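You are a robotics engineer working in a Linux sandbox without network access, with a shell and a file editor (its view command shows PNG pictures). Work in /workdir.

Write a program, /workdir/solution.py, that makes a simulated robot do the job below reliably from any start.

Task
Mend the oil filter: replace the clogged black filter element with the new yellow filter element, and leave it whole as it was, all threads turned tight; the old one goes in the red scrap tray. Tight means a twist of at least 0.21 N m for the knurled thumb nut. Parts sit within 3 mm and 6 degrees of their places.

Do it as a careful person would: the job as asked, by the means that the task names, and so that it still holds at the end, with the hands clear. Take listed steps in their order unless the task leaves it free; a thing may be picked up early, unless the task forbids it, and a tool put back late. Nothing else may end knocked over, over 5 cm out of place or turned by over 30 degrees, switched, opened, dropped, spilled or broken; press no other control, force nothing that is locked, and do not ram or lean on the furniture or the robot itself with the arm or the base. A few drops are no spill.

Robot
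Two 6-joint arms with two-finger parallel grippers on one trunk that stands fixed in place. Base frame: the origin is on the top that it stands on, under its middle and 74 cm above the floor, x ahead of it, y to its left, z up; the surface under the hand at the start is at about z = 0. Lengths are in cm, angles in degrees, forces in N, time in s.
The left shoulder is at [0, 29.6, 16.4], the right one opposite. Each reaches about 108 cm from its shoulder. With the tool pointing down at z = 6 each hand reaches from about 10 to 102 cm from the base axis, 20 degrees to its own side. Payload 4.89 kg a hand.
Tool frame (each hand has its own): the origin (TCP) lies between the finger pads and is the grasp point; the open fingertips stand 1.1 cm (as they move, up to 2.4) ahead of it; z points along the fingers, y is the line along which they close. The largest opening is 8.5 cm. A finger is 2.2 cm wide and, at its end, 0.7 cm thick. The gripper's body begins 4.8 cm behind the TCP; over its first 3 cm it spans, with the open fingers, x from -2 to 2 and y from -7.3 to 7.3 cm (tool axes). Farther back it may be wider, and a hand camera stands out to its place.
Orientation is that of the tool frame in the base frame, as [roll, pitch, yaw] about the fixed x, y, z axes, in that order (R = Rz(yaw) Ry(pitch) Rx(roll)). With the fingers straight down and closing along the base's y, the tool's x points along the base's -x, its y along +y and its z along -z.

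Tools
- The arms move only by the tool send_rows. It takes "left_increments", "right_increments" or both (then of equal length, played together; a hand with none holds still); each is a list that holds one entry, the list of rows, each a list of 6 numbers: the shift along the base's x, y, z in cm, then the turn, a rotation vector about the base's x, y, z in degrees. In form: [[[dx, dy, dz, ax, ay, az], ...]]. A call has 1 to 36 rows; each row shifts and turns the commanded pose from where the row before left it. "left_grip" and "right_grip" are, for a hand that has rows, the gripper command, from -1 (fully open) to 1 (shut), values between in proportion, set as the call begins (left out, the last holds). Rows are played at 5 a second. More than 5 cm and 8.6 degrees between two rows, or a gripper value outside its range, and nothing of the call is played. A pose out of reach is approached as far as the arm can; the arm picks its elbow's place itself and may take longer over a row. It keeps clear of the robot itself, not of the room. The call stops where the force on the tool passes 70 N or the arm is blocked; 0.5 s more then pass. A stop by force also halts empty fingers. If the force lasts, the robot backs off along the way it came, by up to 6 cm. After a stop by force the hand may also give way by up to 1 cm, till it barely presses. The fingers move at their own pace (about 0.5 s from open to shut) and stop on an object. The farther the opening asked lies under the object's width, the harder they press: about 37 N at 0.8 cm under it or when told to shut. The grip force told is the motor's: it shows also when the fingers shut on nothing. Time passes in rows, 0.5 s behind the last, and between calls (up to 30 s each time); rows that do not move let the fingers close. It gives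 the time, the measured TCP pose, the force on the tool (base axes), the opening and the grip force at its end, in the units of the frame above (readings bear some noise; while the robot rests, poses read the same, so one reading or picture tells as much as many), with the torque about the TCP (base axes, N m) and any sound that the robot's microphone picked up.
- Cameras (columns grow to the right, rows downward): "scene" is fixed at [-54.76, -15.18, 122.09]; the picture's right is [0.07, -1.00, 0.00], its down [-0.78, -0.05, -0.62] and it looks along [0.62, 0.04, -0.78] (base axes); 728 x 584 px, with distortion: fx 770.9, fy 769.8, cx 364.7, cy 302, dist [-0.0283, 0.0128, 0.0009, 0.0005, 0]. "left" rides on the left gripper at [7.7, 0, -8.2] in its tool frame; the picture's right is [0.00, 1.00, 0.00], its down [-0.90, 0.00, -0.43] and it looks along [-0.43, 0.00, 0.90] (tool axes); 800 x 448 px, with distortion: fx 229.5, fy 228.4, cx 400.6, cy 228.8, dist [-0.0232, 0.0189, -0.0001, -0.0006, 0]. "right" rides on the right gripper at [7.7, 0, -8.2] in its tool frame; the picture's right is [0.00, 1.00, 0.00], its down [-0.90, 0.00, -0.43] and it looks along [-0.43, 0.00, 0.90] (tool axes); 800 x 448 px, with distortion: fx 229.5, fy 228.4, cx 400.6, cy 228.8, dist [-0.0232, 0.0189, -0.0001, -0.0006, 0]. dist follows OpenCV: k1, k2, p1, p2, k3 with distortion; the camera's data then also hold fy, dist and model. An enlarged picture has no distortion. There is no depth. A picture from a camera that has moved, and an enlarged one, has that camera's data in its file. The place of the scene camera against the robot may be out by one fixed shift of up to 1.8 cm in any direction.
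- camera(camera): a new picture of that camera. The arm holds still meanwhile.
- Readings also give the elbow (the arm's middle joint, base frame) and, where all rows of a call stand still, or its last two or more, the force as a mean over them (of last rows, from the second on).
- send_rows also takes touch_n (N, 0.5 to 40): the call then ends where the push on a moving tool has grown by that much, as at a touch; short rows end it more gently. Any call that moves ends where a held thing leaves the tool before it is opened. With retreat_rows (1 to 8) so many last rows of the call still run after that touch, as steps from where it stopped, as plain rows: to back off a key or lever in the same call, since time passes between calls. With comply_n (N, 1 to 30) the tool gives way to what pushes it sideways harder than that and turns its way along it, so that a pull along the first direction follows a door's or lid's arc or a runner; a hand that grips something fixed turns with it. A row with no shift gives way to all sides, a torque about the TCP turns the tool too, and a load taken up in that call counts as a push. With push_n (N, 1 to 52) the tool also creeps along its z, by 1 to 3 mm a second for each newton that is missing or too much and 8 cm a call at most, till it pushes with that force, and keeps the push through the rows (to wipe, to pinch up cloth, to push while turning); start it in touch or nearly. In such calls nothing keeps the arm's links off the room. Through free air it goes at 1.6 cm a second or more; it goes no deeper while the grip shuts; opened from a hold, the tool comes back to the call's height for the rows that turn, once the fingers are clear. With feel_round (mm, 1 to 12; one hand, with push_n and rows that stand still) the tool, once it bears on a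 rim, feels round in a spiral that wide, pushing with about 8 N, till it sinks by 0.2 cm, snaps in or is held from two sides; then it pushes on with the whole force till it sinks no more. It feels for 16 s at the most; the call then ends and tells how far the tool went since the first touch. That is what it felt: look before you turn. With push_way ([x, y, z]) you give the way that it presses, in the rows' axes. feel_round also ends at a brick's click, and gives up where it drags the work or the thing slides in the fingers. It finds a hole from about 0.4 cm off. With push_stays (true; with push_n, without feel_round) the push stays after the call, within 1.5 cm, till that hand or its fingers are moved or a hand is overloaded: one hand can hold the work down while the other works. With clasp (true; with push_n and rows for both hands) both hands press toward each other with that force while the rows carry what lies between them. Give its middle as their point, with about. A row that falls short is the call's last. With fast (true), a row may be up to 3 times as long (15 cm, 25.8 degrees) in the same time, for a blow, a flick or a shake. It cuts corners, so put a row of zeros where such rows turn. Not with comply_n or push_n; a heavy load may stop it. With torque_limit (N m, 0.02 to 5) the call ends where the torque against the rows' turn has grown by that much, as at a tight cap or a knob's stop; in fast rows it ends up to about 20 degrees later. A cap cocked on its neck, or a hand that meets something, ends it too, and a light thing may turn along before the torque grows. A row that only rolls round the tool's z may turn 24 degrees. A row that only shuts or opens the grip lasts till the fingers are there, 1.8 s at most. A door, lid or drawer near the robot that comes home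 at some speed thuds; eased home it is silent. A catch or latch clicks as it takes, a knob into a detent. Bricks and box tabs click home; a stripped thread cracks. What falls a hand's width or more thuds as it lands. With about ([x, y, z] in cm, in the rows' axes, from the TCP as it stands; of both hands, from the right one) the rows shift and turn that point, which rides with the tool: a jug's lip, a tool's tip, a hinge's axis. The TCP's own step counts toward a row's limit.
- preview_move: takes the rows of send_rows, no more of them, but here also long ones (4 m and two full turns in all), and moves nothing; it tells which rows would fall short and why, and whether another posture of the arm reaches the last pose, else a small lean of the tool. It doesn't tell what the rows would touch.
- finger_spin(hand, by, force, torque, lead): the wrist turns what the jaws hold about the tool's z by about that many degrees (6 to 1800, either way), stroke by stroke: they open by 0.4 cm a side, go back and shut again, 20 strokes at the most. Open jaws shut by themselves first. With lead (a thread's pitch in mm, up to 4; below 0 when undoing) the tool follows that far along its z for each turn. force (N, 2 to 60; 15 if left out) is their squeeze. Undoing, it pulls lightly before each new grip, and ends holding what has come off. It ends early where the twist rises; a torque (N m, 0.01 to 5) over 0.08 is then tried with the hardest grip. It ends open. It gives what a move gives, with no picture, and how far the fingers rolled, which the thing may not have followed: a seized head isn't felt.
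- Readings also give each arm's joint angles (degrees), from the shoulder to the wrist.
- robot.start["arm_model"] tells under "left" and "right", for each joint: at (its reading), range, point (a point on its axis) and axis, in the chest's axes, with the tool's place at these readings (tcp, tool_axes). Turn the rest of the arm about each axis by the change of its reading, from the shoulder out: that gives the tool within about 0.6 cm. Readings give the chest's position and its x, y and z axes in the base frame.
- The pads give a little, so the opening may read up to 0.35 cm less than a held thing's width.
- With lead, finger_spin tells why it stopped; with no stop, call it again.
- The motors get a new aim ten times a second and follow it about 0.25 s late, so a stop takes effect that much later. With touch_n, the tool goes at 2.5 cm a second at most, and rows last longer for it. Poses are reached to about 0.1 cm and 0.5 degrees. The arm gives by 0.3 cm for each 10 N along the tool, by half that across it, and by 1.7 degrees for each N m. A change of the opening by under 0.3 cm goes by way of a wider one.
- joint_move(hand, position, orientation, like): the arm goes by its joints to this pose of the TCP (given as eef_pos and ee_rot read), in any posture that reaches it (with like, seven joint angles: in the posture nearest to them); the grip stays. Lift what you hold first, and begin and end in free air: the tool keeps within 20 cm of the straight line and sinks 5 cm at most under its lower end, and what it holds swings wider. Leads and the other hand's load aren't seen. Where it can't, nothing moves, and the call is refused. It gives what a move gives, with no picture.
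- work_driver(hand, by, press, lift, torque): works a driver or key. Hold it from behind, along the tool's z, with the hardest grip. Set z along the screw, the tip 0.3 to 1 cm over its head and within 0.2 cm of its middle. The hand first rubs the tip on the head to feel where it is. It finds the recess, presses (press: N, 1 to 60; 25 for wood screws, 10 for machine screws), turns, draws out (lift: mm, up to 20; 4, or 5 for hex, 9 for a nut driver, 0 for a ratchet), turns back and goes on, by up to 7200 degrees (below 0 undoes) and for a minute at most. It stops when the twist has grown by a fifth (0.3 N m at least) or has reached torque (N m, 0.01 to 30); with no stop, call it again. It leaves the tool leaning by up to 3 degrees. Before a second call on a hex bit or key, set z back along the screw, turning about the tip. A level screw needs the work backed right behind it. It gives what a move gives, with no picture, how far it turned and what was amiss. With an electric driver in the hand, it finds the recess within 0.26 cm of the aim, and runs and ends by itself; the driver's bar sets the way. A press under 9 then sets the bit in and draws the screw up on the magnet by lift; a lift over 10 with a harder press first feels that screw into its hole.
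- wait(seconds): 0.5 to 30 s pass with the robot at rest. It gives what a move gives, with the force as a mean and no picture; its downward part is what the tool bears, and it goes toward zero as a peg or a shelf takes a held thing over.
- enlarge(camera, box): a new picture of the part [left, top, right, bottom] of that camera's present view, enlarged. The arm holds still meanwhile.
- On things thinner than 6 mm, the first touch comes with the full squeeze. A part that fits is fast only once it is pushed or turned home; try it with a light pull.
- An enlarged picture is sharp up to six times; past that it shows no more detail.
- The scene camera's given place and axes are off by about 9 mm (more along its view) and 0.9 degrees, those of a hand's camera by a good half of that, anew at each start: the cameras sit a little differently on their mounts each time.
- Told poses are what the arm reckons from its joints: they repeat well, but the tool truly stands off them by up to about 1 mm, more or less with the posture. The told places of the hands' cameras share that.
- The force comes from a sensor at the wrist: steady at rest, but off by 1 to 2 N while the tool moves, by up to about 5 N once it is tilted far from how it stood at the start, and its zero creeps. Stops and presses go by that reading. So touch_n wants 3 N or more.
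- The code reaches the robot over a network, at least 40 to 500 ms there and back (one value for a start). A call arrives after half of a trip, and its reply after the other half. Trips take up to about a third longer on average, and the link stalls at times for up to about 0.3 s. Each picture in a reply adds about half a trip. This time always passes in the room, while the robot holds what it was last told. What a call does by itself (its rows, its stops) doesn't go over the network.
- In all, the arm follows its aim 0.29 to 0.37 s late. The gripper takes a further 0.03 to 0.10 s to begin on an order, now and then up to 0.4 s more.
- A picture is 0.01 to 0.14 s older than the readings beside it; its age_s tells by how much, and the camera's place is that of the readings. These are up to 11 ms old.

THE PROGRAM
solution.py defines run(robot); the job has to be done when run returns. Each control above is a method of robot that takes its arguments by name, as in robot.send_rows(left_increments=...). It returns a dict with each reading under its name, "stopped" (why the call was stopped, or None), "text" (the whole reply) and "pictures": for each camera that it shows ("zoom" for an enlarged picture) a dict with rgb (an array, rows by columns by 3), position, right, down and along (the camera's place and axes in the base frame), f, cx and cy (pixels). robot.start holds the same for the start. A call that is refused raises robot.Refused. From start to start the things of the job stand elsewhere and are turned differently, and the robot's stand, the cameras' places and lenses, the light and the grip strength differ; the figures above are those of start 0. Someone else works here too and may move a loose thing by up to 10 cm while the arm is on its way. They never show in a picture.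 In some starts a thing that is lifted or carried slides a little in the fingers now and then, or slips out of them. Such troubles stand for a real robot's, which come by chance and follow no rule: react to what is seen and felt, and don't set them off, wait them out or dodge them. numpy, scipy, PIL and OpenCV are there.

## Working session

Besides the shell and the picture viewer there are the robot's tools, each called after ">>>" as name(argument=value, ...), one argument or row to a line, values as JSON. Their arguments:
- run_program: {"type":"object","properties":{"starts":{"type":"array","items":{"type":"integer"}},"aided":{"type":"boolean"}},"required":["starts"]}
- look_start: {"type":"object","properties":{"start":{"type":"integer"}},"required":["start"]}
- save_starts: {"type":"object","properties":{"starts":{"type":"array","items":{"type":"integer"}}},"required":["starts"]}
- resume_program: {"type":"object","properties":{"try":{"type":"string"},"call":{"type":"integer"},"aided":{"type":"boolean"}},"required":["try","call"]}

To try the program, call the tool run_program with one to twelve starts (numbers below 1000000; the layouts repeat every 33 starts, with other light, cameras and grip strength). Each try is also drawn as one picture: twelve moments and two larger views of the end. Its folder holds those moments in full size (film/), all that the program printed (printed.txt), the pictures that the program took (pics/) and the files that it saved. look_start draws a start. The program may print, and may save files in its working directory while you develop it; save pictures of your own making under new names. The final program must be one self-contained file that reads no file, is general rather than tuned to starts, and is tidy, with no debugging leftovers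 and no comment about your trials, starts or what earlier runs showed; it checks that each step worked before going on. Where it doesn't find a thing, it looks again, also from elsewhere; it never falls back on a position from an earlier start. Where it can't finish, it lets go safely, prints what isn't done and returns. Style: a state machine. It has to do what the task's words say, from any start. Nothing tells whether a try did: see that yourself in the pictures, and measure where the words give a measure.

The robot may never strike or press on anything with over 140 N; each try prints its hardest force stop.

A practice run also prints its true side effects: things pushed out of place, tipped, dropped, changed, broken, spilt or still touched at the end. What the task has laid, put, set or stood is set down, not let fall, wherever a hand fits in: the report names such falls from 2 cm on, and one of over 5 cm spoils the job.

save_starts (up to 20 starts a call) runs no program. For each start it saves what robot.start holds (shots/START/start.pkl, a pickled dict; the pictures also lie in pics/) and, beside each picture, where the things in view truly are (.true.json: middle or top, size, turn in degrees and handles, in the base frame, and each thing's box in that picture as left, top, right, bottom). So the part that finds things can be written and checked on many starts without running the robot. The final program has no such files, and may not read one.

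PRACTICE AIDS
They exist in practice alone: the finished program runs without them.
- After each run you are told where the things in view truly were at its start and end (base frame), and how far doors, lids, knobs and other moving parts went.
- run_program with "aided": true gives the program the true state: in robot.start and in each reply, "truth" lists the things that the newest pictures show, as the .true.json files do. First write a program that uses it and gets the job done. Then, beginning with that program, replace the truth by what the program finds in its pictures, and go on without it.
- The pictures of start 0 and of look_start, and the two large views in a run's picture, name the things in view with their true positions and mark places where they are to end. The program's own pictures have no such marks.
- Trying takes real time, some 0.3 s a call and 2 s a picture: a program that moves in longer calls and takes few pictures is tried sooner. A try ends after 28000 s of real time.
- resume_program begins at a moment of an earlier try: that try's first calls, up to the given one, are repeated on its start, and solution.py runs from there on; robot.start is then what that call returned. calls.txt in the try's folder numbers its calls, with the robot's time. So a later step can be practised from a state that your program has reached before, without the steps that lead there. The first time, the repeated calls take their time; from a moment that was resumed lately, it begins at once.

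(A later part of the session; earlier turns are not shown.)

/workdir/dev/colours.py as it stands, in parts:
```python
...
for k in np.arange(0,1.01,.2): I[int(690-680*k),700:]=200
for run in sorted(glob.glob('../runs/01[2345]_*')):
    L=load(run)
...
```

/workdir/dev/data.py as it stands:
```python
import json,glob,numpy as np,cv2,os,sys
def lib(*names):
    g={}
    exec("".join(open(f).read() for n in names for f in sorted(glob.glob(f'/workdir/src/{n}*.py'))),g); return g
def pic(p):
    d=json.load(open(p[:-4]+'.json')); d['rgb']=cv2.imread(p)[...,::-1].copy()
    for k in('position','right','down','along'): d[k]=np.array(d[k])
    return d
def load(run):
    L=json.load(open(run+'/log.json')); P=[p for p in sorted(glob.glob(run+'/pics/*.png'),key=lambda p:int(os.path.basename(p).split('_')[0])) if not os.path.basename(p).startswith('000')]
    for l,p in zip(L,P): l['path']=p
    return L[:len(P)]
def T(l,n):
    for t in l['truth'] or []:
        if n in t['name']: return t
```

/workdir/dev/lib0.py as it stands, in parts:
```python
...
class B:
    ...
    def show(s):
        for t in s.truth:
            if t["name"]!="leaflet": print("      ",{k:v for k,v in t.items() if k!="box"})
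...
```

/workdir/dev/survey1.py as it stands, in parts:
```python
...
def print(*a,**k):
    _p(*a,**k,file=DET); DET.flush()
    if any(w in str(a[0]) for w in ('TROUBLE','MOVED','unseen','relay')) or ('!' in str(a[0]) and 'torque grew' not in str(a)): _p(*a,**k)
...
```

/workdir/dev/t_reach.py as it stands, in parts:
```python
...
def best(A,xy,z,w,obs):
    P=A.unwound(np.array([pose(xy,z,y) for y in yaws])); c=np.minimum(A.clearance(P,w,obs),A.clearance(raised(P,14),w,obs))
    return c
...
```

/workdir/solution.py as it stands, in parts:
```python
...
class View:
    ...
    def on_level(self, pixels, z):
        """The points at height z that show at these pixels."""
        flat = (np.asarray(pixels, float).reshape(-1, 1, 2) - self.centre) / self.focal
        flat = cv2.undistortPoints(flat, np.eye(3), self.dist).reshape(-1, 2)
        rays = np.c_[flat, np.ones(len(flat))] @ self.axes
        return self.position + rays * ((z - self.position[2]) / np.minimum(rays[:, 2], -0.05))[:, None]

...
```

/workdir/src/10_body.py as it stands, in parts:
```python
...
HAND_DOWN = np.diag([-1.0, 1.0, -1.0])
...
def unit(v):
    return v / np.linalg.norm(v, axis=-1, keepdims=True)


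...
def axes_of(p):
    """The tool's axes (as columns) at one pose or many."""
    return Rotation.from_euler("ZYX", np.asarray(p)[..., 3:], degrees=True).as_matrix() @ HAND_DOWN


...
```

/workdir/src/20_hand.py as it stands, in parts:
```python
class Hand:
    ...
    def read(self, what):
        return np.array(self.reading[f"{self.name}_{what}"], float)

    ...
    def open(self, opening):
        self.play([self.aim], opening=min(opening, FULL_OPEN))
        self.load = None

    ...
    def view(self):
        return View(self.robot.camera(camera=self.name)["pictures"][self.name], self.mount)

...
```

View /workdir/dev/a.png

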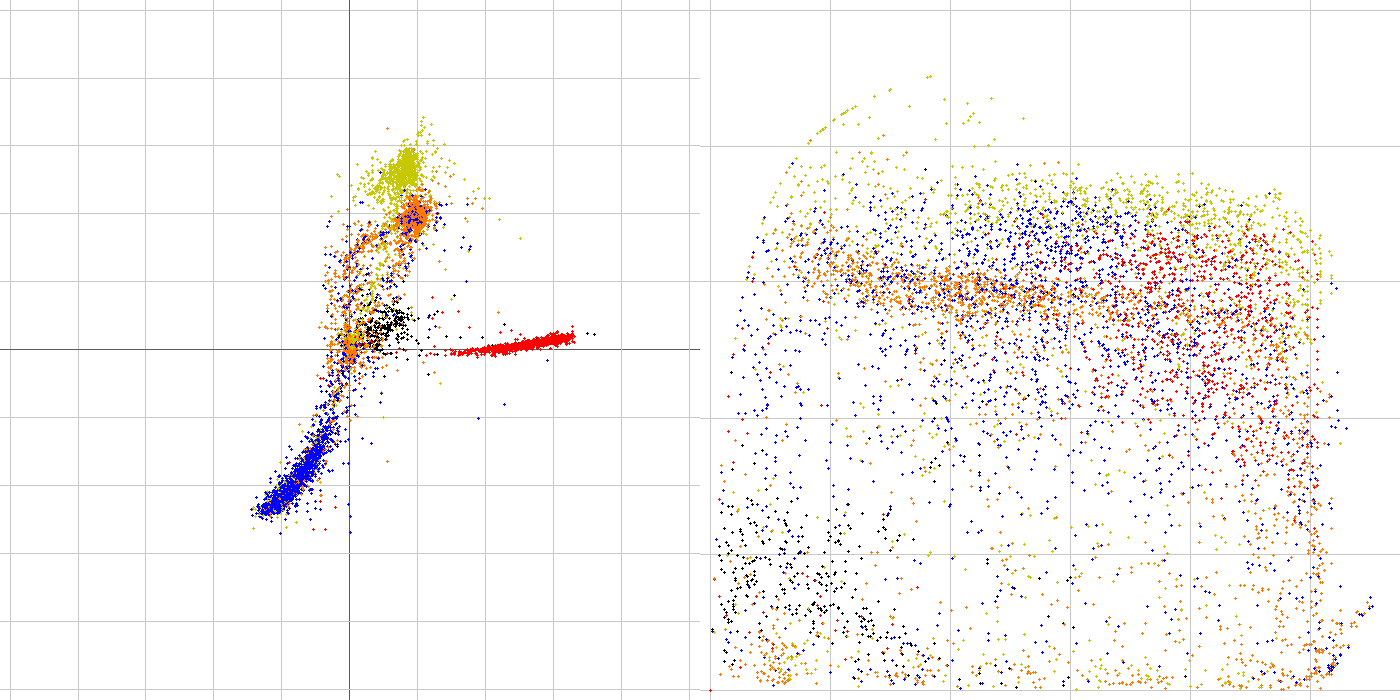

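```bash
cd /workdir && cat > src/30_see.py <<'E'


class View:
    """A picture with its camera.

    mount corrects the camera's told shift and turn, and white is its colour cast.
    """

    def __init__(self, picture, mount, white):
        self.picture, self.white = picture, white
        self.size = np.array(picture["rgb"].shape[1::-1])
        told = np.array([picture["right"], picture["down"], picture["along"]], float)
        self.axes = Rotation.from_rotvec(mount[3:], degrees=True).as_matrix() @ told
        self.position = picture["position"] + mount[:3] @ told
        self.focal = np.array([picture["f"], picture.get("fy", picture["f"])])
        self.centre = np.array([picture["cx"], picture["cy"]])
        self.dist = np.array(picture.get("dist", np.zeros(5)), float)
        self.found = {}

    def project(self, points):
        local = (np.asarray(points, float) - self.position) @ self.axes.T
        flat = np.clip(local[..., :2] / np.maximum(local[..., 2:], 0.1), -4, 4)
        x, y = flat[..., 0], flat[..., 1]
        k1, k2, p1, p2, k3 = self.dist
        r2 = x * x + y * y
        radial = 1 + r2 * (k1 + r2 * (k2 + r2 * k3))
        bent = np.stack([x * radial + 2 * p1 * x * y + p2 * (r2 + 2 * x * x),
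                         y * radial + 2 * p2 * x * y + p1 * (r2 + 2 * y * y)], -1)
        return bent * self.focal + self.centre

    def rays(self, pixels):
        flat = (np.asarray(pixels, float).reshape(-1, 1, 2) - self.centre) / self.focal
        flat = cv2.undistortPoints(flat, np.eye(3), self.dist).reshape(-1, 2)
        return unit(np.c_[flat, np.ones(len(flat))] @ self.axes)

    def on_level(self, pixels, z):
        """The points at height z that show at these pixels."""
        rays = self.rays(pixels)
        return self.position + rays * ((z - self.position[2]) / np.minimum(rays[:, 2], -0.05))[:, None]

    def pixel_size(self, point):
        """How many cm a pixel spans at this point."""
        return max((point[:3] - self.position) @ self.axes[2], 1.0) / self.focal[0]

    def blobs(self, colour):
        """The contours of all patches of this colour."""
        if colour not in self.found:
            blur = np.clip(self.focal[0] / 600, 0.5, 1.5)
            rgb = cv2.GaussianBlur(self.picture["rgb"].astype(np.float32), (0, 0), blur) / self.white
            top = rgb.max(2) + 8
            red, green, blue = np.moveaxis(rgb, 2, 0) / top
            mask = {"yellow": (green - blue > 0.2) & (red - green < 0.36) & (red - green > -0.1),
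                    "blue": (blue - red > 0.33) & (blue - green > 0.2),
                    "red": (red - green > 0.24) & (green - blue < 0.16),
                    "black": (top < 0.5 * np.percentile(top, 85)) & (np.abs(red - blue - 0.12) < 0.16)}[colour]
            contours = cv2.findContours(mask.astype(np.uint8), cv2.RETR_EXTERNAL, cv2.CHAIN_APPROX_NONE)[0]
            self.found[colour] = [c[:, 0] for c in contours if len(c) >= 12]
        return self.found[colour]


def colour_cast(picture):
    """The colour that the grey table has in the picture's upper middle."""
    height, width = picture["rgb"].shape[:2]
    pixels = picture["rgb"][:height // 2, width // 4:-width // 4].reshape(-1, 3) + 1.0
    pixels = pixels[pixels.max(1) < 250]
    pixels = pixels[pixels.sum(1) >= np.median(pixels.sum(1))]
    return np.median(pixels / pixels.mean(1, keepdims=True), 0)


def turned(*profile):
    """Points on the rings (radius, height) of a round piece."""
    angles = np.linspace(0, 2 * np.pi, 48, endpoint=False)
    return np.vstack([np.c_[r * np.cos(angles), r * np.sin(angles), np.full(48, z)] for r, z in profile])


def soften(errors, scale):
    """Errors weighed so that those far beyond scale hardly count."""
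    return np.sign(errors) * np.sqrt(np.log1p((errors / scale) ** 2))


class Shape:
    """How a thing looks: its colour, and convex pieces given as points about its middle."""

    def __init__(self, colour, *pieces):
        self.colour, self.pieces = colour, pieces

    def points(self, p):
        turn = axes_of(p) @ HAND_DOWN
        return [p[:3] + piece @ turn.T for piece in self.pieces]

    def outlines(self, view, p):
        pieces = [view.project(piece) for piece in self.points(p)]
        return [piece[cv2.convexHull(piece.astype(np.float32), returnPoints=False)[:, 0]] for piece in pieces]

    def distance(self, view, p, pixels):
        """How far (cm) the pixels lie outside the outline that the thing has at pose p."""
        distances = []
        for outline in self.outlines(view, p):
            sides = np.roll(outline, -1, 0) - outline
            normals = sides[:, ::-1] * (1, -1) / (np.linalg.norm(sides, axis=1, keepdims=True) + 1e-9)
            distances.append((pixels @ normals.T - (outline * normals).sum(1)).max(1))
        return (np.min(distances, 0) + 0.5) * view.pixel_size(p)

    def edge(self, view, p, within):
        """Pixels on the rim of the thing's colour that lie near its outline at pose p."""
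        pixels = np.vstack([np.zeros((0, 2))] + view.blobs(self.colour))
        pixels = pixels[((pixels > 1) & (pixels < view.size - 2)).all(1)]
        pixels = pixels[np.abs(self.distance(view, p, pixels)) < within]
        return pixels[::1 + len(pixels) // 250]

    def fit(self, view, guess, spread, reach=1.0):
        """The pose near guess whose outline suits the picture best.

        spread tells how far each of the pose's six numbers may well be off; 0 fixes it.
        """
        spread = np.array(spread, float)
        free = np.eye(6)[spread > 0] * spread
        change = np.zeros(len(free))
        for within in (reach, reach / 3, 0.0):
            scale = max(within / 3, 0.035, 0.8 * view.pixel_size(guess))
            edge = self.edge(view, guess + change @ free, 3 * scale)
            if len(edge) < 10:
                break
            change = least_squares(
                lambda c: np.r_[soften(self.distance(view, guess + (c - 1) @ free, edge), scale), c - 1],
                change + 1, diff_step=1e-3, xtol=1e-3, ftol=1e-4, max_nfev=15).x - 1
        return guess + change @ free

    def support(self, view, p):
        """The share of the outline at pose p along which the picture shows the colour's rim."""
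        pixel = view.pixel_size(p)
        near = max(0.09, 1.3 * pixel)
        edge = self.edge(view, p, near)
        if len(edge) < 10:
            return 0.0
        rim = np.vstack([np.linspace(a, b, int(np.linalg.norm(b - a)) + 1, endpoint=False)
                         for outline in self.outlines(view, p) for a, b in zip(outline, np.roll(outline, 1, 0))])
        rim = rim[self.distance(view, p, rim) > 0]
        return float(np.mean(cdist(rim, edge).min(1) * pixel < 1.5 * near))

    def likeness(self, view, p):
        """1 where the colour fills the outline at pose p and nothing round it, 0 where it doesn't show."""
        inside, colour = np.zeros((2, view.size[1], view.size[0]), np.uint8)
        whole = 0.0
        for outline in self.outlines(view, p):
            cv2.fillConvexPoly(inside, np.round(outline * 16).astype(np.int32), 1, shift=4)
            whole = max(whole, cv2.contourArea(outline.astype(np.float32)))
        cv2.drawContours(colour, view.blobs(self.colour), -1, 1, cv2.FILLED)
        band = 2 * int(np.sqrt(whole) / 8 + 1) + 1
        around = cv2.dilate(inside, np.ones((min(band, 99),) * 2, np.uint8)) - inside
        return (colour[inside > 0].sum() / max(inside.sum(), whole, 1)
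                - colour[around > 0].sum() / max(around.sum(), 1))
E
cat > dev/profile1.py <<'E'
from data import *
globals().update(lib('10','30'))
import time,pickle
def shapes(q):
    return dict(nut=Shape('yellow',turned((q[0],q[1]),(q[0],.85))),
      yellow=Shape('yellow',turned((q[2],-2.9),(q[2],2.9))),
      hous=Shape('blue',turned((q[3],-3.9),(q[4],-2.0),(q[5],q[6]),(q[7],1.9),(q[8],q[9])),turned((q[10],2.0),(q[10],3.9))))
q0=np.array([1.56,-.35,2.2,2.9,2.9,2.9,1.2,2.7,2.2,2.35,1.2])
obs=[];runs=[]
for run in ['012_start17','012_start23','013_start2','013_start11','013_start14']:
    L=load('../runs/'+run); w=colour_cast(pic(L[1]['path'])); runs.append(run)
    for l in L:
        if l['kind']!='enlarge' or l['cam']!='right': continue
        n=l['tag'].split()[-1]; n='nut' if n=='calib' else n
        t=T(l,n)
        if n=='black' or not t: continue
        v=View(pic(l['path']),np.zeros(6),w); p=np.r_[t['centre'],0,0,0]; S=shapes(q0)[n]
        f=S.fit(v,p,(1,1,.5,0,0,0),1.2)
        obs.append([len(runs)-1,n,v,p,S.edge(v,f,.2)[::3],l,f])
print(len(obs))
from scipy.sparse import lil_matrix
N=len(obs); nq=len(q0); nm=6*len(runs)
def res(x):
    S=shapes(x[:nq]); out=[]
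    for i,(r,n,v,p,e,l,f) in enumerate(obs):
        d=x[nq+nm+3*i:nq+nm+3*i+3]
        vv=View(v.picture,x[nq+6*r:nq+6*r+6],v.white)
        out.append(np.r_[soften(S[n].distance(vv,p+np.r_[d,0,0,0],e),.05)*.5,d/.04])
    return np.concatenate(out+[(x[:nq]-q0)/.3,x[nq:nq+nm]/.5])
M=lil_matrix((sum(len(o[4])+3 for o in obs)+nq+nm,nq+nm+3*N)); k=0
for i,o in enumerate(obs):
    m=len(o[4])+3; M[k:k+m,:nq]=1; M[k:k+m,nq+6*o[0]:nq+6*o[0]+6]=1; M[k:k+m,nq+nm+3*i:nq+nm+3*i+3]=1; k+=m
for j in range(nq+nm): M[k+j,j]=1
x0=np.r_[q0,np.zeros(nm+3*N)]
r=least_squares(lambda x:res(x-5),x0+5,jac_sparsity=M,diff_step=2e-4,max_nfev=40); x=r.x-5
np.set_printoptions(precision=3,suppress=True,linewidth=150)
print(x[:nq]); print(x[nq:nq+nm].reshape(-1,6)); D=x[nq+nm:].reshape(-1,3); print(D.std(0))
pickle.dump(dict(zip(runs,x[nq:nq+nm].reshape(-1,6))),open('mounts.pkl','wb'))
S=shapes(x[:nq]); tiles=[]
for i,(r,n,v,p,e,l,f) in enumerate(obs):
    vv=View(v.picture,x[nq+6*r:nq+6*r+6],v.white); pp=p+np.r_[D[i],0,0,0]
    if r in(0,3):
        im=v.picture['rgb'][...,::-1].copy(); cv2.drawContours(im,vv.blobs(S[n].colour),-1,(255,0,255),2)
        for o in S[n].outlines(vv,pp): cv2.polylines(im,[np.round(o).astype(np.int32)],True,(0,255,0),1)
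        cv2.putText(im,f"{l['tag']} {S[n].support(vv,pp):.2f} {S[n].likeness(vv,pp):.2f}",(180,30),0,.9,(0,255,0),2); tiles.append(im[:,170:630])
tiles=[t for t in tiles][::2][:30]
while len(tiles)%6: tiles.append(tiles[0]*0)
cv2.imwrite('a.png',cv2.resize(np.vstack([np.hstack(tiles[k:k+6]) for k in range(0,len(tiles),6)]),None,fx=.65,fy=.65,interpolation=cv2.INTER_AREA))
E
cd dev && rm -f a.png && time python3 profile1.py
```

```text
190
[ 1.56  -0.13   2.198  2.584  2.711  2.911  0.979  2.921  2.2    2.35   1.179]
[[-0.174  0.281  0.464 -1.246  0.091 -0.318]
 [ 0.332  0.049 -0.645 -0.506  0.115 -1.204]
 [-0.386  0.455 -0.395 -0.544  0.373  0.078]
 [-0.215  0.552  0.154 -1.597  0.294 -0.248]
 [ 0.056 -0.602 -0.031 -0.332  0.319 -1.233]]
[0.04  0.035 0.029]
real	0m36.845s
user	0m40.396s
sys	0m1.164s
```

View /workdir/dev/a.png

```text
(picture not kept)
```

```bash
cd /workdir/dev && cat > t1.py <<'E'
from data import *
tiles=[]
for run in ['012_start17','012_start23','013_start11','013_start14']:
    L=load('../runs/'+run)
    for tag in('near hous','lifted hous','aimed hous'):
        l=[l for l in L if l['tag']==tag][-1]; im=cv2.imread(l['path'])[:,190:610]
        tiles.append((255*(im/255.)**.55).astype(np.uint8))
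tiles=[tiles[3*j+i] for i in range(3) for j in range(4)]
cv2.imwrite('a.png',np.vstack([np.hstack(tiles[k:k+4]) for k in range(0,12,4)]))
E
rm -f a.png; python3 t1.py
```

```text
(no output)
```

View /workdir/dev/a.png

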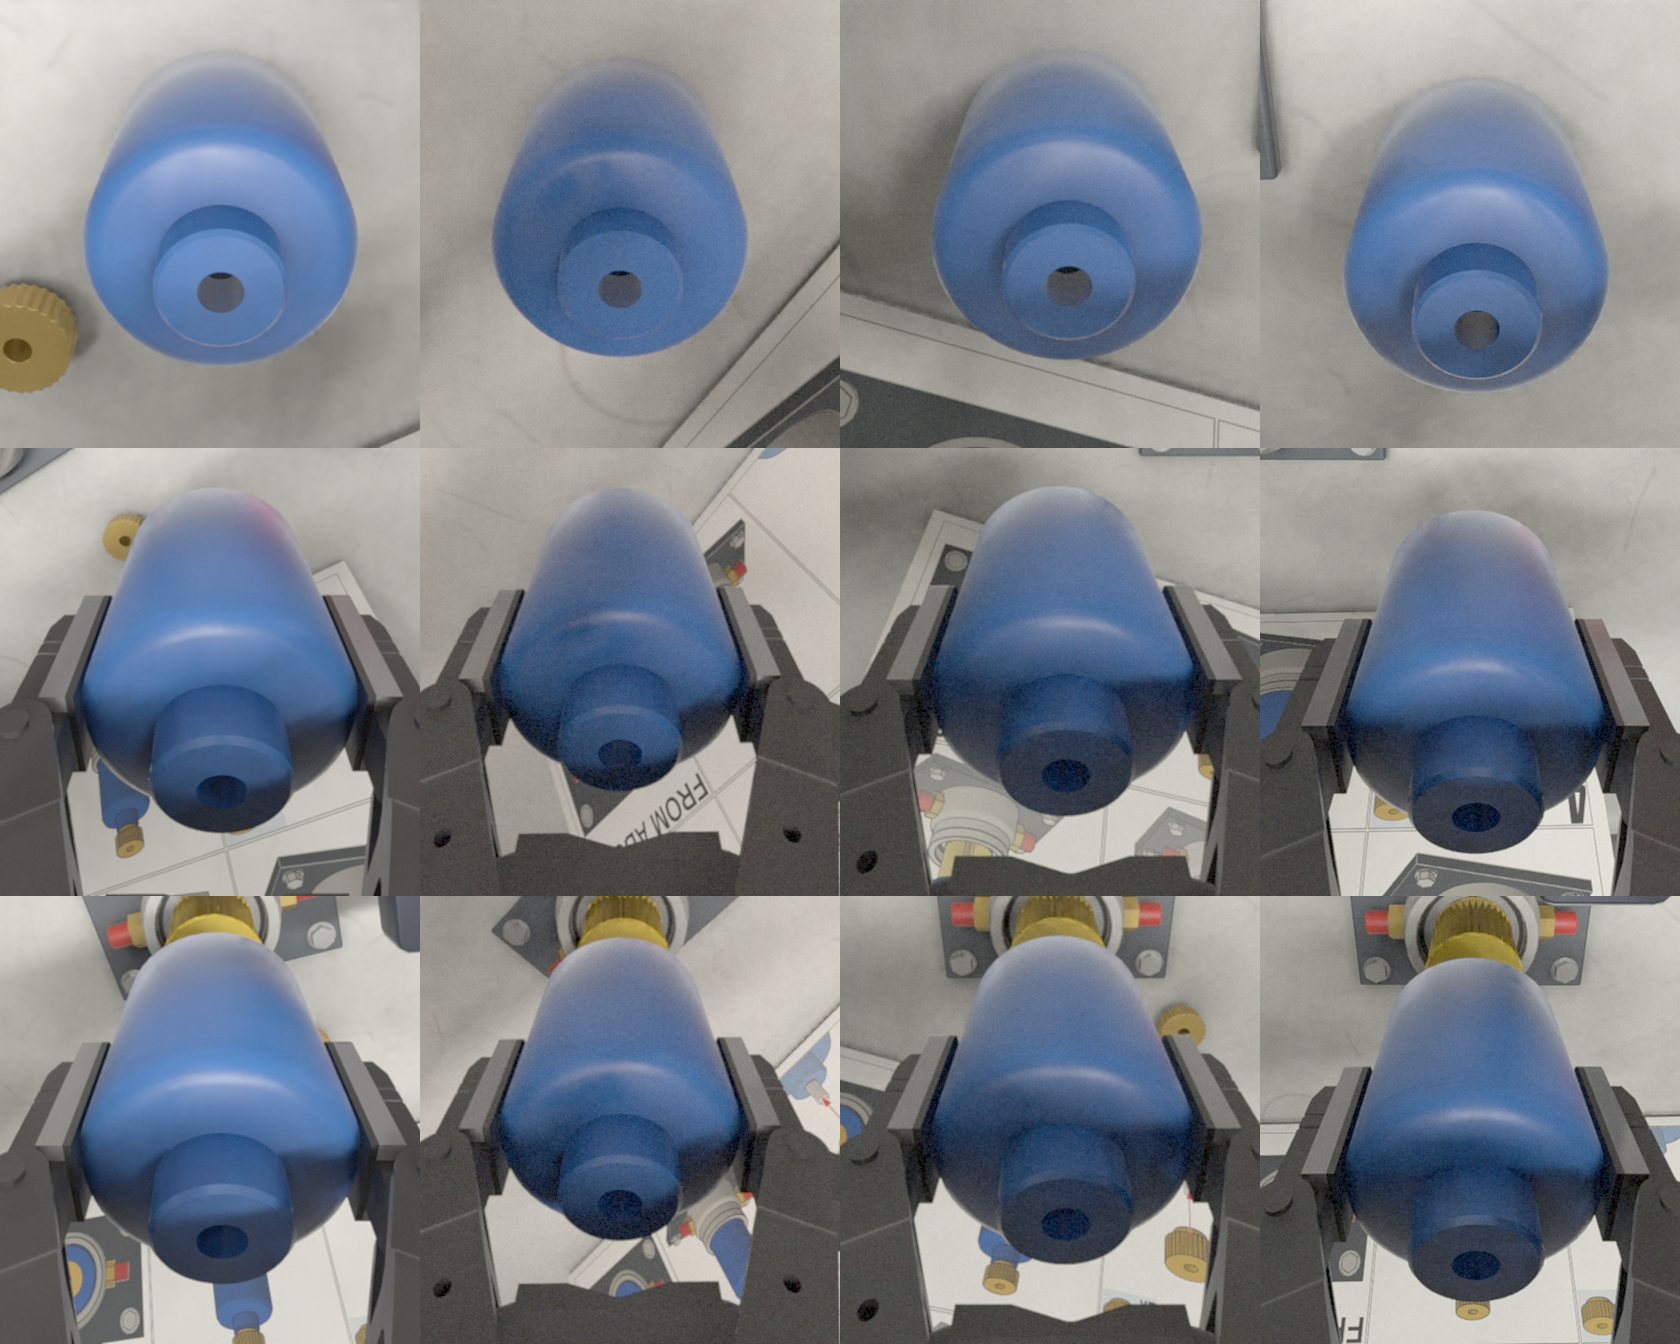

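```bash
cd /workdir && python3 - <<'E'
s=open('src/30_see.py').read()
i=s.index("    def blobs(self, colour):"); j=s.index("def colour_cast")
s=s[:i]+'''    def shades(self):
        """The picture, smoothed and without its colour cast."""
        if "shades" not in self.found:
            blur = np.clip(self.focal[0] / 500, 0.5, 1.5)
            smooth = cv2.GaussianBlur(self.picture["rgb"].astype(np.float32), (0, 0), blur)
            self.found["shades"] = smooth / self.white.astype(np.float32)
        return self.found["shades"]

    def blobs(self, colour):
        """The contours of all patches of this colour."""
        if colour not in self.found:
            top = self.shades().max(2) + 6
            red, green, blue = np.moveaxis(self.shades(), 2, 0) / top
            mask = {"yellow": (green - blue > 0.2) & (red - green < 0.36) & (red - green > -0.1),
                    "blue": (blue - red > 0.3) & (blue - green > 0.19),
                    "red": (red - green > 0.24) & (green - blue < 0.16),
                    "black": (top < 0.5 * np.percentile(top, 85)) & (np.abs(red - blue - 0.12) < 0.16)}[colour]
            contours = cv2.findContours(mask.astype(np.uint8), cv2.RETR_EXTERNAL, cv2.CHAIN_APPROX_NONE)[0]
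            self.found[colour] = [c[:, 0] for c in contours if len(c) >= 12]
        return self.found[colour]


'''+s[j:]
i=s.index("    def distance(self, view, p, pixels):"); j=s.index("    def likeness")
s=s[:i]+'''    def distance(self, view, p, pixels):
        """How far (cm) the pixels lie outside the outline that the thing has at pose p."""
        distances = []
        for outline in self.outlines(view, p):
            normals = outward(np.roll(outline, -1, 0) - outline)
            distances.append((pixels @ normals.T - (outline * normals).sum(1)).max(1))
        return np.min(distances, 0) * view.pixel_size(p)

    def colour_rim(self, view, p, within):
        """Pixels on the rim of the thing's colour that lie near its outline at pose p."""
        pixels = np.vstack([np.zeros((0, 2))] + view.blobs(self.colour))
        pixels = pixels[((pixels > 1) & (pixels < view.size - 2)).all(1)]
        pixels = pixels[np.abs(self.distance(view, p, pixels)) < within]
        return pixels[::1 + len(pixels) // 200]

    def sharp_rim(self, view, p, within):
        """The sharpest change across the outline at pose p, all along it; also the share that shows one."""
        pixel = view.pixel_size(p)
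        reach = max(within / pixel, 2.0)
        offsets = np.arange(-np.ceil(reach) - 1, np.ceil(reach) + 1.1, 0.5)
        found, count = [], 0
        for outline in self.outlines(view, p):
            closed = np.vstack([outline, outline[:1]])
            length = np.r_[0, np.cumsum(np.linalg.norm(np.diff(closed, axis=0), axis=1))]
            marks = np.linspace(0, length[-1], 140, endpoint=False)
            rim = np.stack([np.interp(marks, length, closed[:, axis]) for axis in (0, 1)], 1)
            normals = outward(np.roll(rim, -1, 0) - np.roll(rim, 1, 0))
            across = rim[:, None] + offsets[:, None] * normals[:, None]
            shades = cv2.remap(view.shades(), across.astype(np.float32), None, cv2.INTER_LINEAR,
                               borderMode=cv2.BORDER_REPLICATE)
            change = np.linalg.norm(ndimage.gaussian_filter1d(shades, 1.2, 1, order=1), axis=2)
            peaks = np.where(change == ndimage.maximum_filter1d(change, 5, 1), change, 0)
            peaks[:, [0, -1]] = 0
            best = (peaks * np.exp(-(offsets / reach) ** 2)).argmax(1)
            rows = np.arange(len(rim))
            outer = self.distance(view, p, rim) > -0.5 * pixel
            sharp = peaks[rows, best] > 0.6 + 0.012 * shades[rows, best].max(1)
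            found.append(across[rows, best][outer & sharp])
            count += outer.sum()
        return np.vstack(found), count

    def adjust(self, view, guess, free, change, rim, scale):
        """One round of fitting: the change of guess (in steps of free) that suits the rim best."""
        if len(rim) < 10:
            return change
        scale = max(scale, 0.6 * view.pixel_size(guess))
        return least_squares(
            lambda c: np.r_[soften(self.distance(view, guess + (c - 9) @ free, rim), scale), c - 9],
            change + 9, diff_step=2e-4, xtol=1e-4, ftol=1e-4, max_nfev=15).x - 9

    def fit(self, view, guess, spread, reach=1.2, sharp=True):
        """The pose near guess whose outline suits the picture best.

        spread tells how far each of the pose's six numbers may well be off; 0 fixes it.
        """
        spread = np.array(spread, float)
        free = np.eye(6)[spread > 0] * spread
        change = np.zeros(len(free))
        for within in (reach, reach / 2.5):
            rim = self.colour_rim(view, guess + change @ free, max(within, 2 * view.pixel_size(guess)))
            change = self.adjust(view, guess, free, change, rim, within / 3)
        for within in (0.35, 0.2, 0.1) if sharp else ():
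            rim = self.sharp_rim(view, guess + change @ free, within)[0]
            change = self.adjust(view, guess, free, change, rim, within / 3)
        return guess + change @ free

    def support(self, view, p):
        """The share of the outline at pose p along which the picture shows an edge."""
        rim, count = self.sharp_rim(view, p, 0.2)
        if not len(rim):
            return 0.0
        return np.sum(np.abs(self.distance(view, p, rim)) < max(0.08, view.pixel_size(p))) / count

'''+s[j:]
s=s.replace('''def soften(''','''def outward(sides):
    """The outward normals of an outline's sides."""
    return sides[:, ::-1] * (1, -1) / (np.linalg.norm(sides, axis=1, keepdims=True) + 1e-9)


def soften(''')
open('src/30_see.py','w').write(s)
s=open('dev/profile1.py').read()
s=s.replace("f=S.fit(v,p,(1,1,.5,0,0,0),1.2)","f=S.fit(v,p,(1,1,.5,0,0,0),1.2)").replace("S.edge(v,f,.2)[::3]","S.sharp_rim(v,f,.2)[0][::2]")
s=s.replace("hous=Shape('blue',turned((q[3],-3.9),(q[4],-2.0),(q[5],q[6]),(q[7],1.9),(q[8],q[9])),turned((q[10],2.0),(q[10],3.9))))",
"hous=Shape('blue',turned((q[3],q[11]),*[(q[4]-q[5]+q[5]*np.cos(a),q[6]-q[7]+q[7]*np.sin(a)) for a in np.radians([0,15,30,45,60,90])]),turned((q[8],2.0),(q[8],q[9]))))")
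s=s.replace("turned((q[2],-2.9),(q[2],2.9))","turned((q[10],-2.9),(q[2],2.9))")
s=s.replace("q0=np.array([1.56,-.35,2.2,2.9,2.9,2.9,1.2,2.7,2.2,2.35,1.2])","q0=np.array([1.56,-.15,2.2,2.9,2.9,1.0,2.7,1.0,1.2,3.87,2.2,-3.9])")
s=s.replace("cv2.drawContours(im,vv.blobs(S[n].colour),-1,(255,0,255),2)","[cv2.circle(im,tuple(np.round(q).astype(int).tolist()),2,(255,0,255),-1) for q in e]")
open('dev/profile1.py','w').write(s)
E
cd dev && rm -f a.png && time python3 profile1.py
```

```text
190
[ 1.561 -0.338  2.164  2.917  2.923  0.994  2.89   1.011  1.217  3.896  2.179 -3.852]
[[-0.225  0.027  0.313 -0.508 -0.046 -0.034]
 [ 0.303 -0.181 -0.762  0.128  0.035 -1.058]
 [-0.428  0.227 -0.568  0.126  0.279  0.178]
 [-0.243  0.256  0.013 -0.786  0.201 -0.114]
 [ 0.053 -0.886 -0.138  0.437  0.294 -1.092]]
[0.034 0.032 0.024]
real	0m28.024s
user	0m27.127s
sys	0m1.981s
```

View /workdir/dev/a.png

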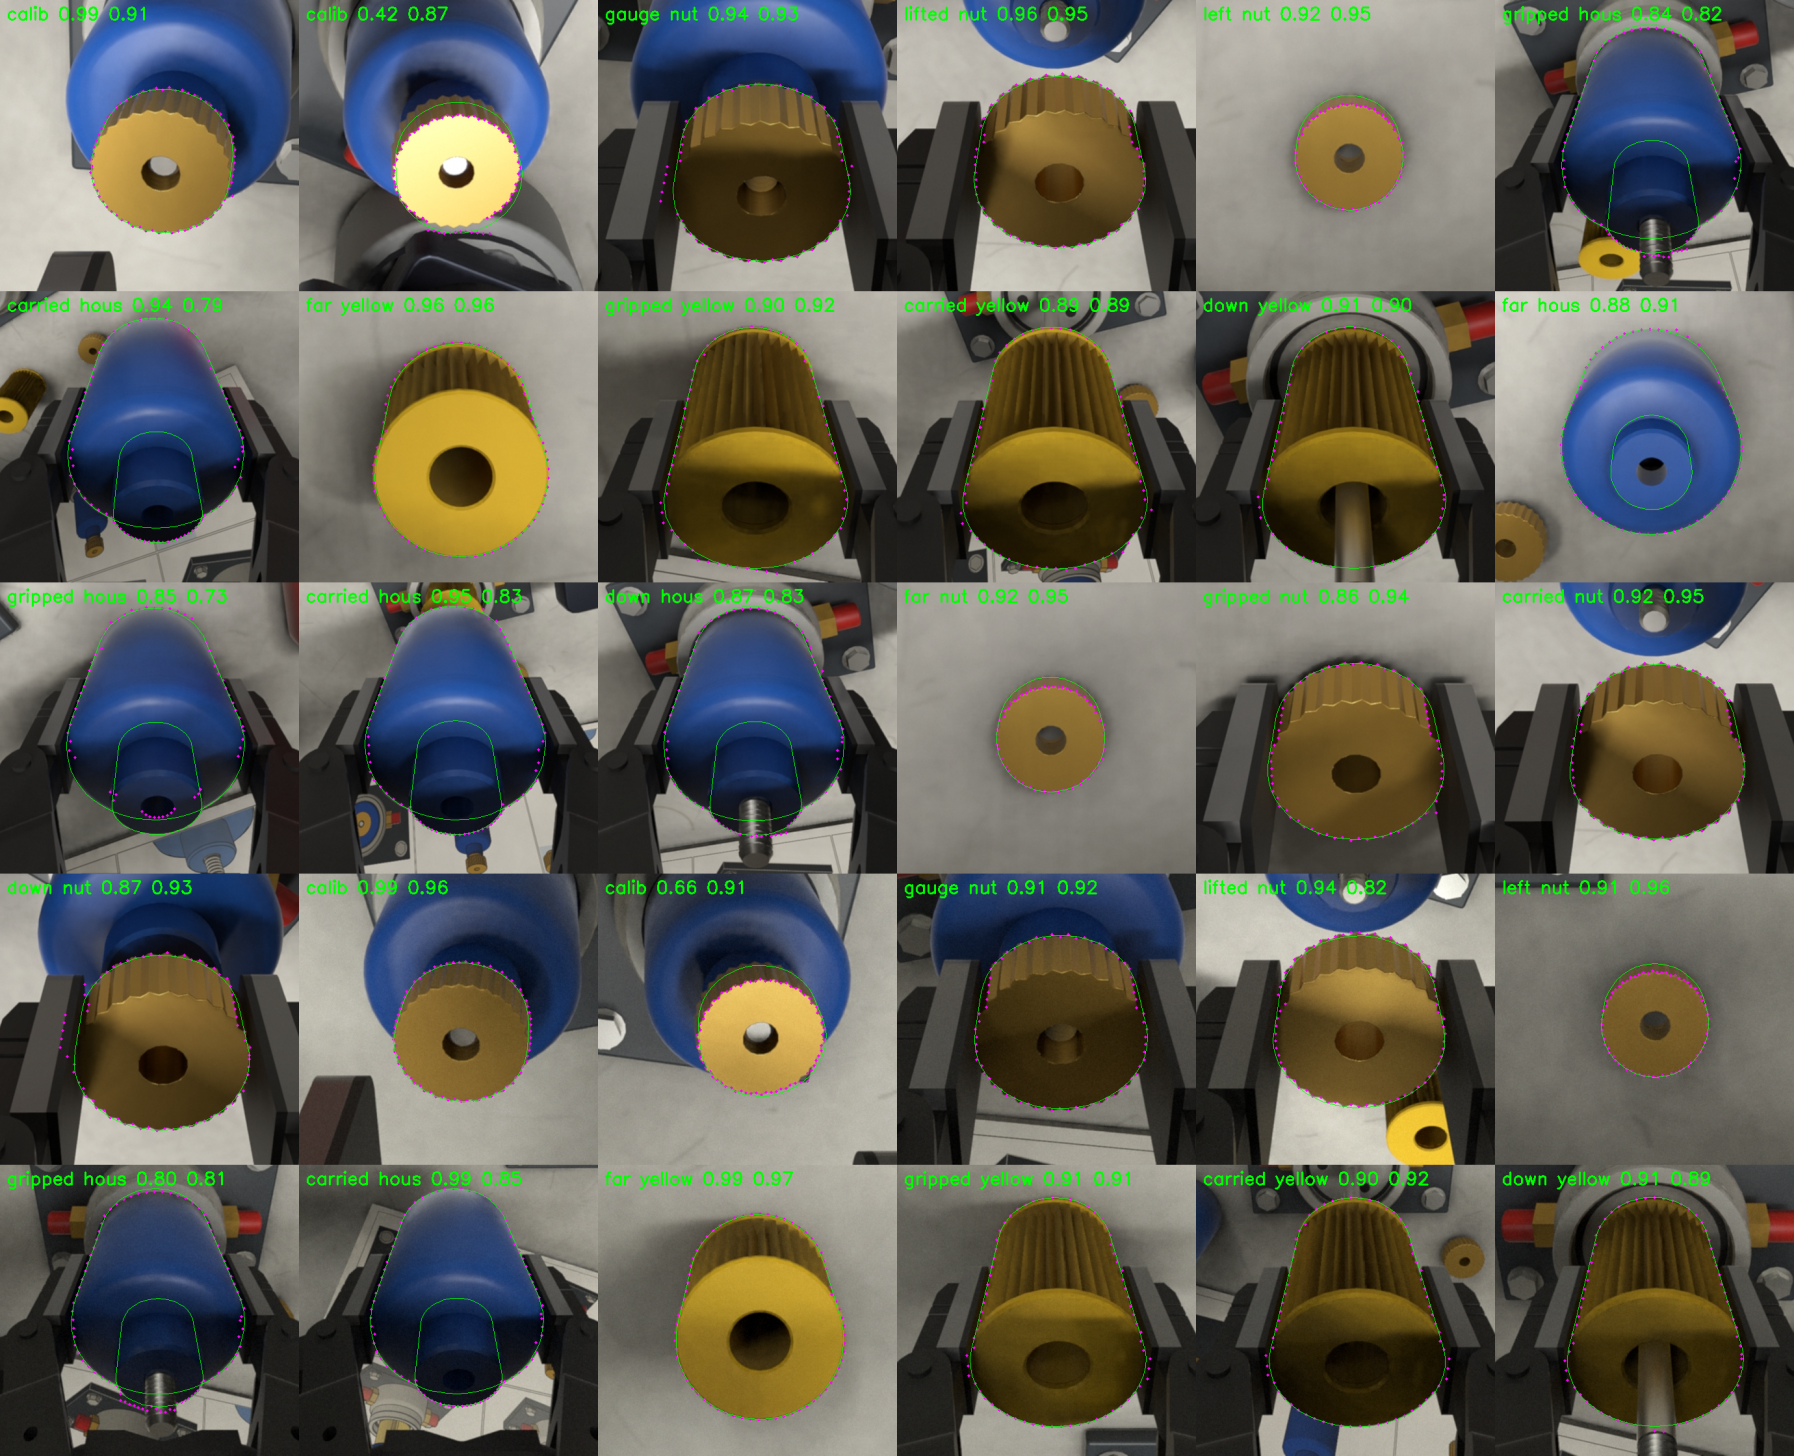

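```bash
cd /workdir && python3 - <<'E'
s=open('src/30_see.py').read()
s=s.replace('''        """How far (cm) the pixels lie outside the outline that the thing has at pose p."""''','''        """How far (cm) the pixels lie outside the nearest outline that the thing has at pose p."""''')
s=s.replace('''        return np.min(distances, 0) * view.pixel_size(p)''','''        distances = np.array(distances)
        return distances[np.abs(distances).argmin(0), np.arange(len(pixels))] * view.pixel_size(p)''')
s=s.replace('''            outer = self.distance(view, p, rim) > -0.5 * pixel
''','').replace("[outer & sharp]","[sharp]").replace("count += outer.sum()","count += len(rim)").replace("length[-1], 140,","length[-1], 100,")
open('src/30_see.py','w').write(s)
s=open('dev/profile1.py').read()
s=s.replace("turned((q[0],q[1]),(q[0],.85)))","turned((q[0],q[1]),(q[0],.85)),turned((q[0],q[12]),(q[0],.85)))")
s=s.replace("turned((q[10],-2.9),(q[2],2.9)))","turned((q[10],-2.9),(q[2],2.9)),turned((q[13],q[14]),(q[13],2.9)))")
s=s.replace("turned((q[8],2.0),(q[8],q[9]))","turned((q[8],q[15]),(q[8],q[9]))")
s=s.replace("q0=np.array([1.56,-.15,2.2,2.9,2.9,1.0,2.7,1.0,1.2,3.87,2.2,-3.9])","q0=np.array([1.56,-.34,2.18,2.91,2.91,1.0,2.9,1.0,1.21,3.89,2.18,-3.87,.82,2.2,2.75,2.9])")
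s=s.replace("[::2][:30]","[1::3][:18]")
open('dev/profile1.py','w').write(s)
E
cd dev && rm -f a.png && time python3 profile1.py
```

```text
190
[ 1.551 -0.315  2.116  2.901  2.898  1.006  2.907  0.928  1.239  3.892  2.161 -3.777  0.924  2.19   2.745  3.01 ]
[[-0.183  0.091  0.378 -0.623  0.072 -0.244]
 [ 0.315 -0.115 -0.676 -0.014  0.077 -1.05 ]
 [-0.319  0.257 -0.491  0.066  0.611 -0.44 ]
 [-0.223  0.275  0.045 -0.781  0.259 -0.313]
 [ 0.105 -0.517 -0.009 -0.572  0.449 -1.261]]
[0.039 0.033 0.024]
real	1m0.369s
user	1m5.572s
sys	0m1.291s
```

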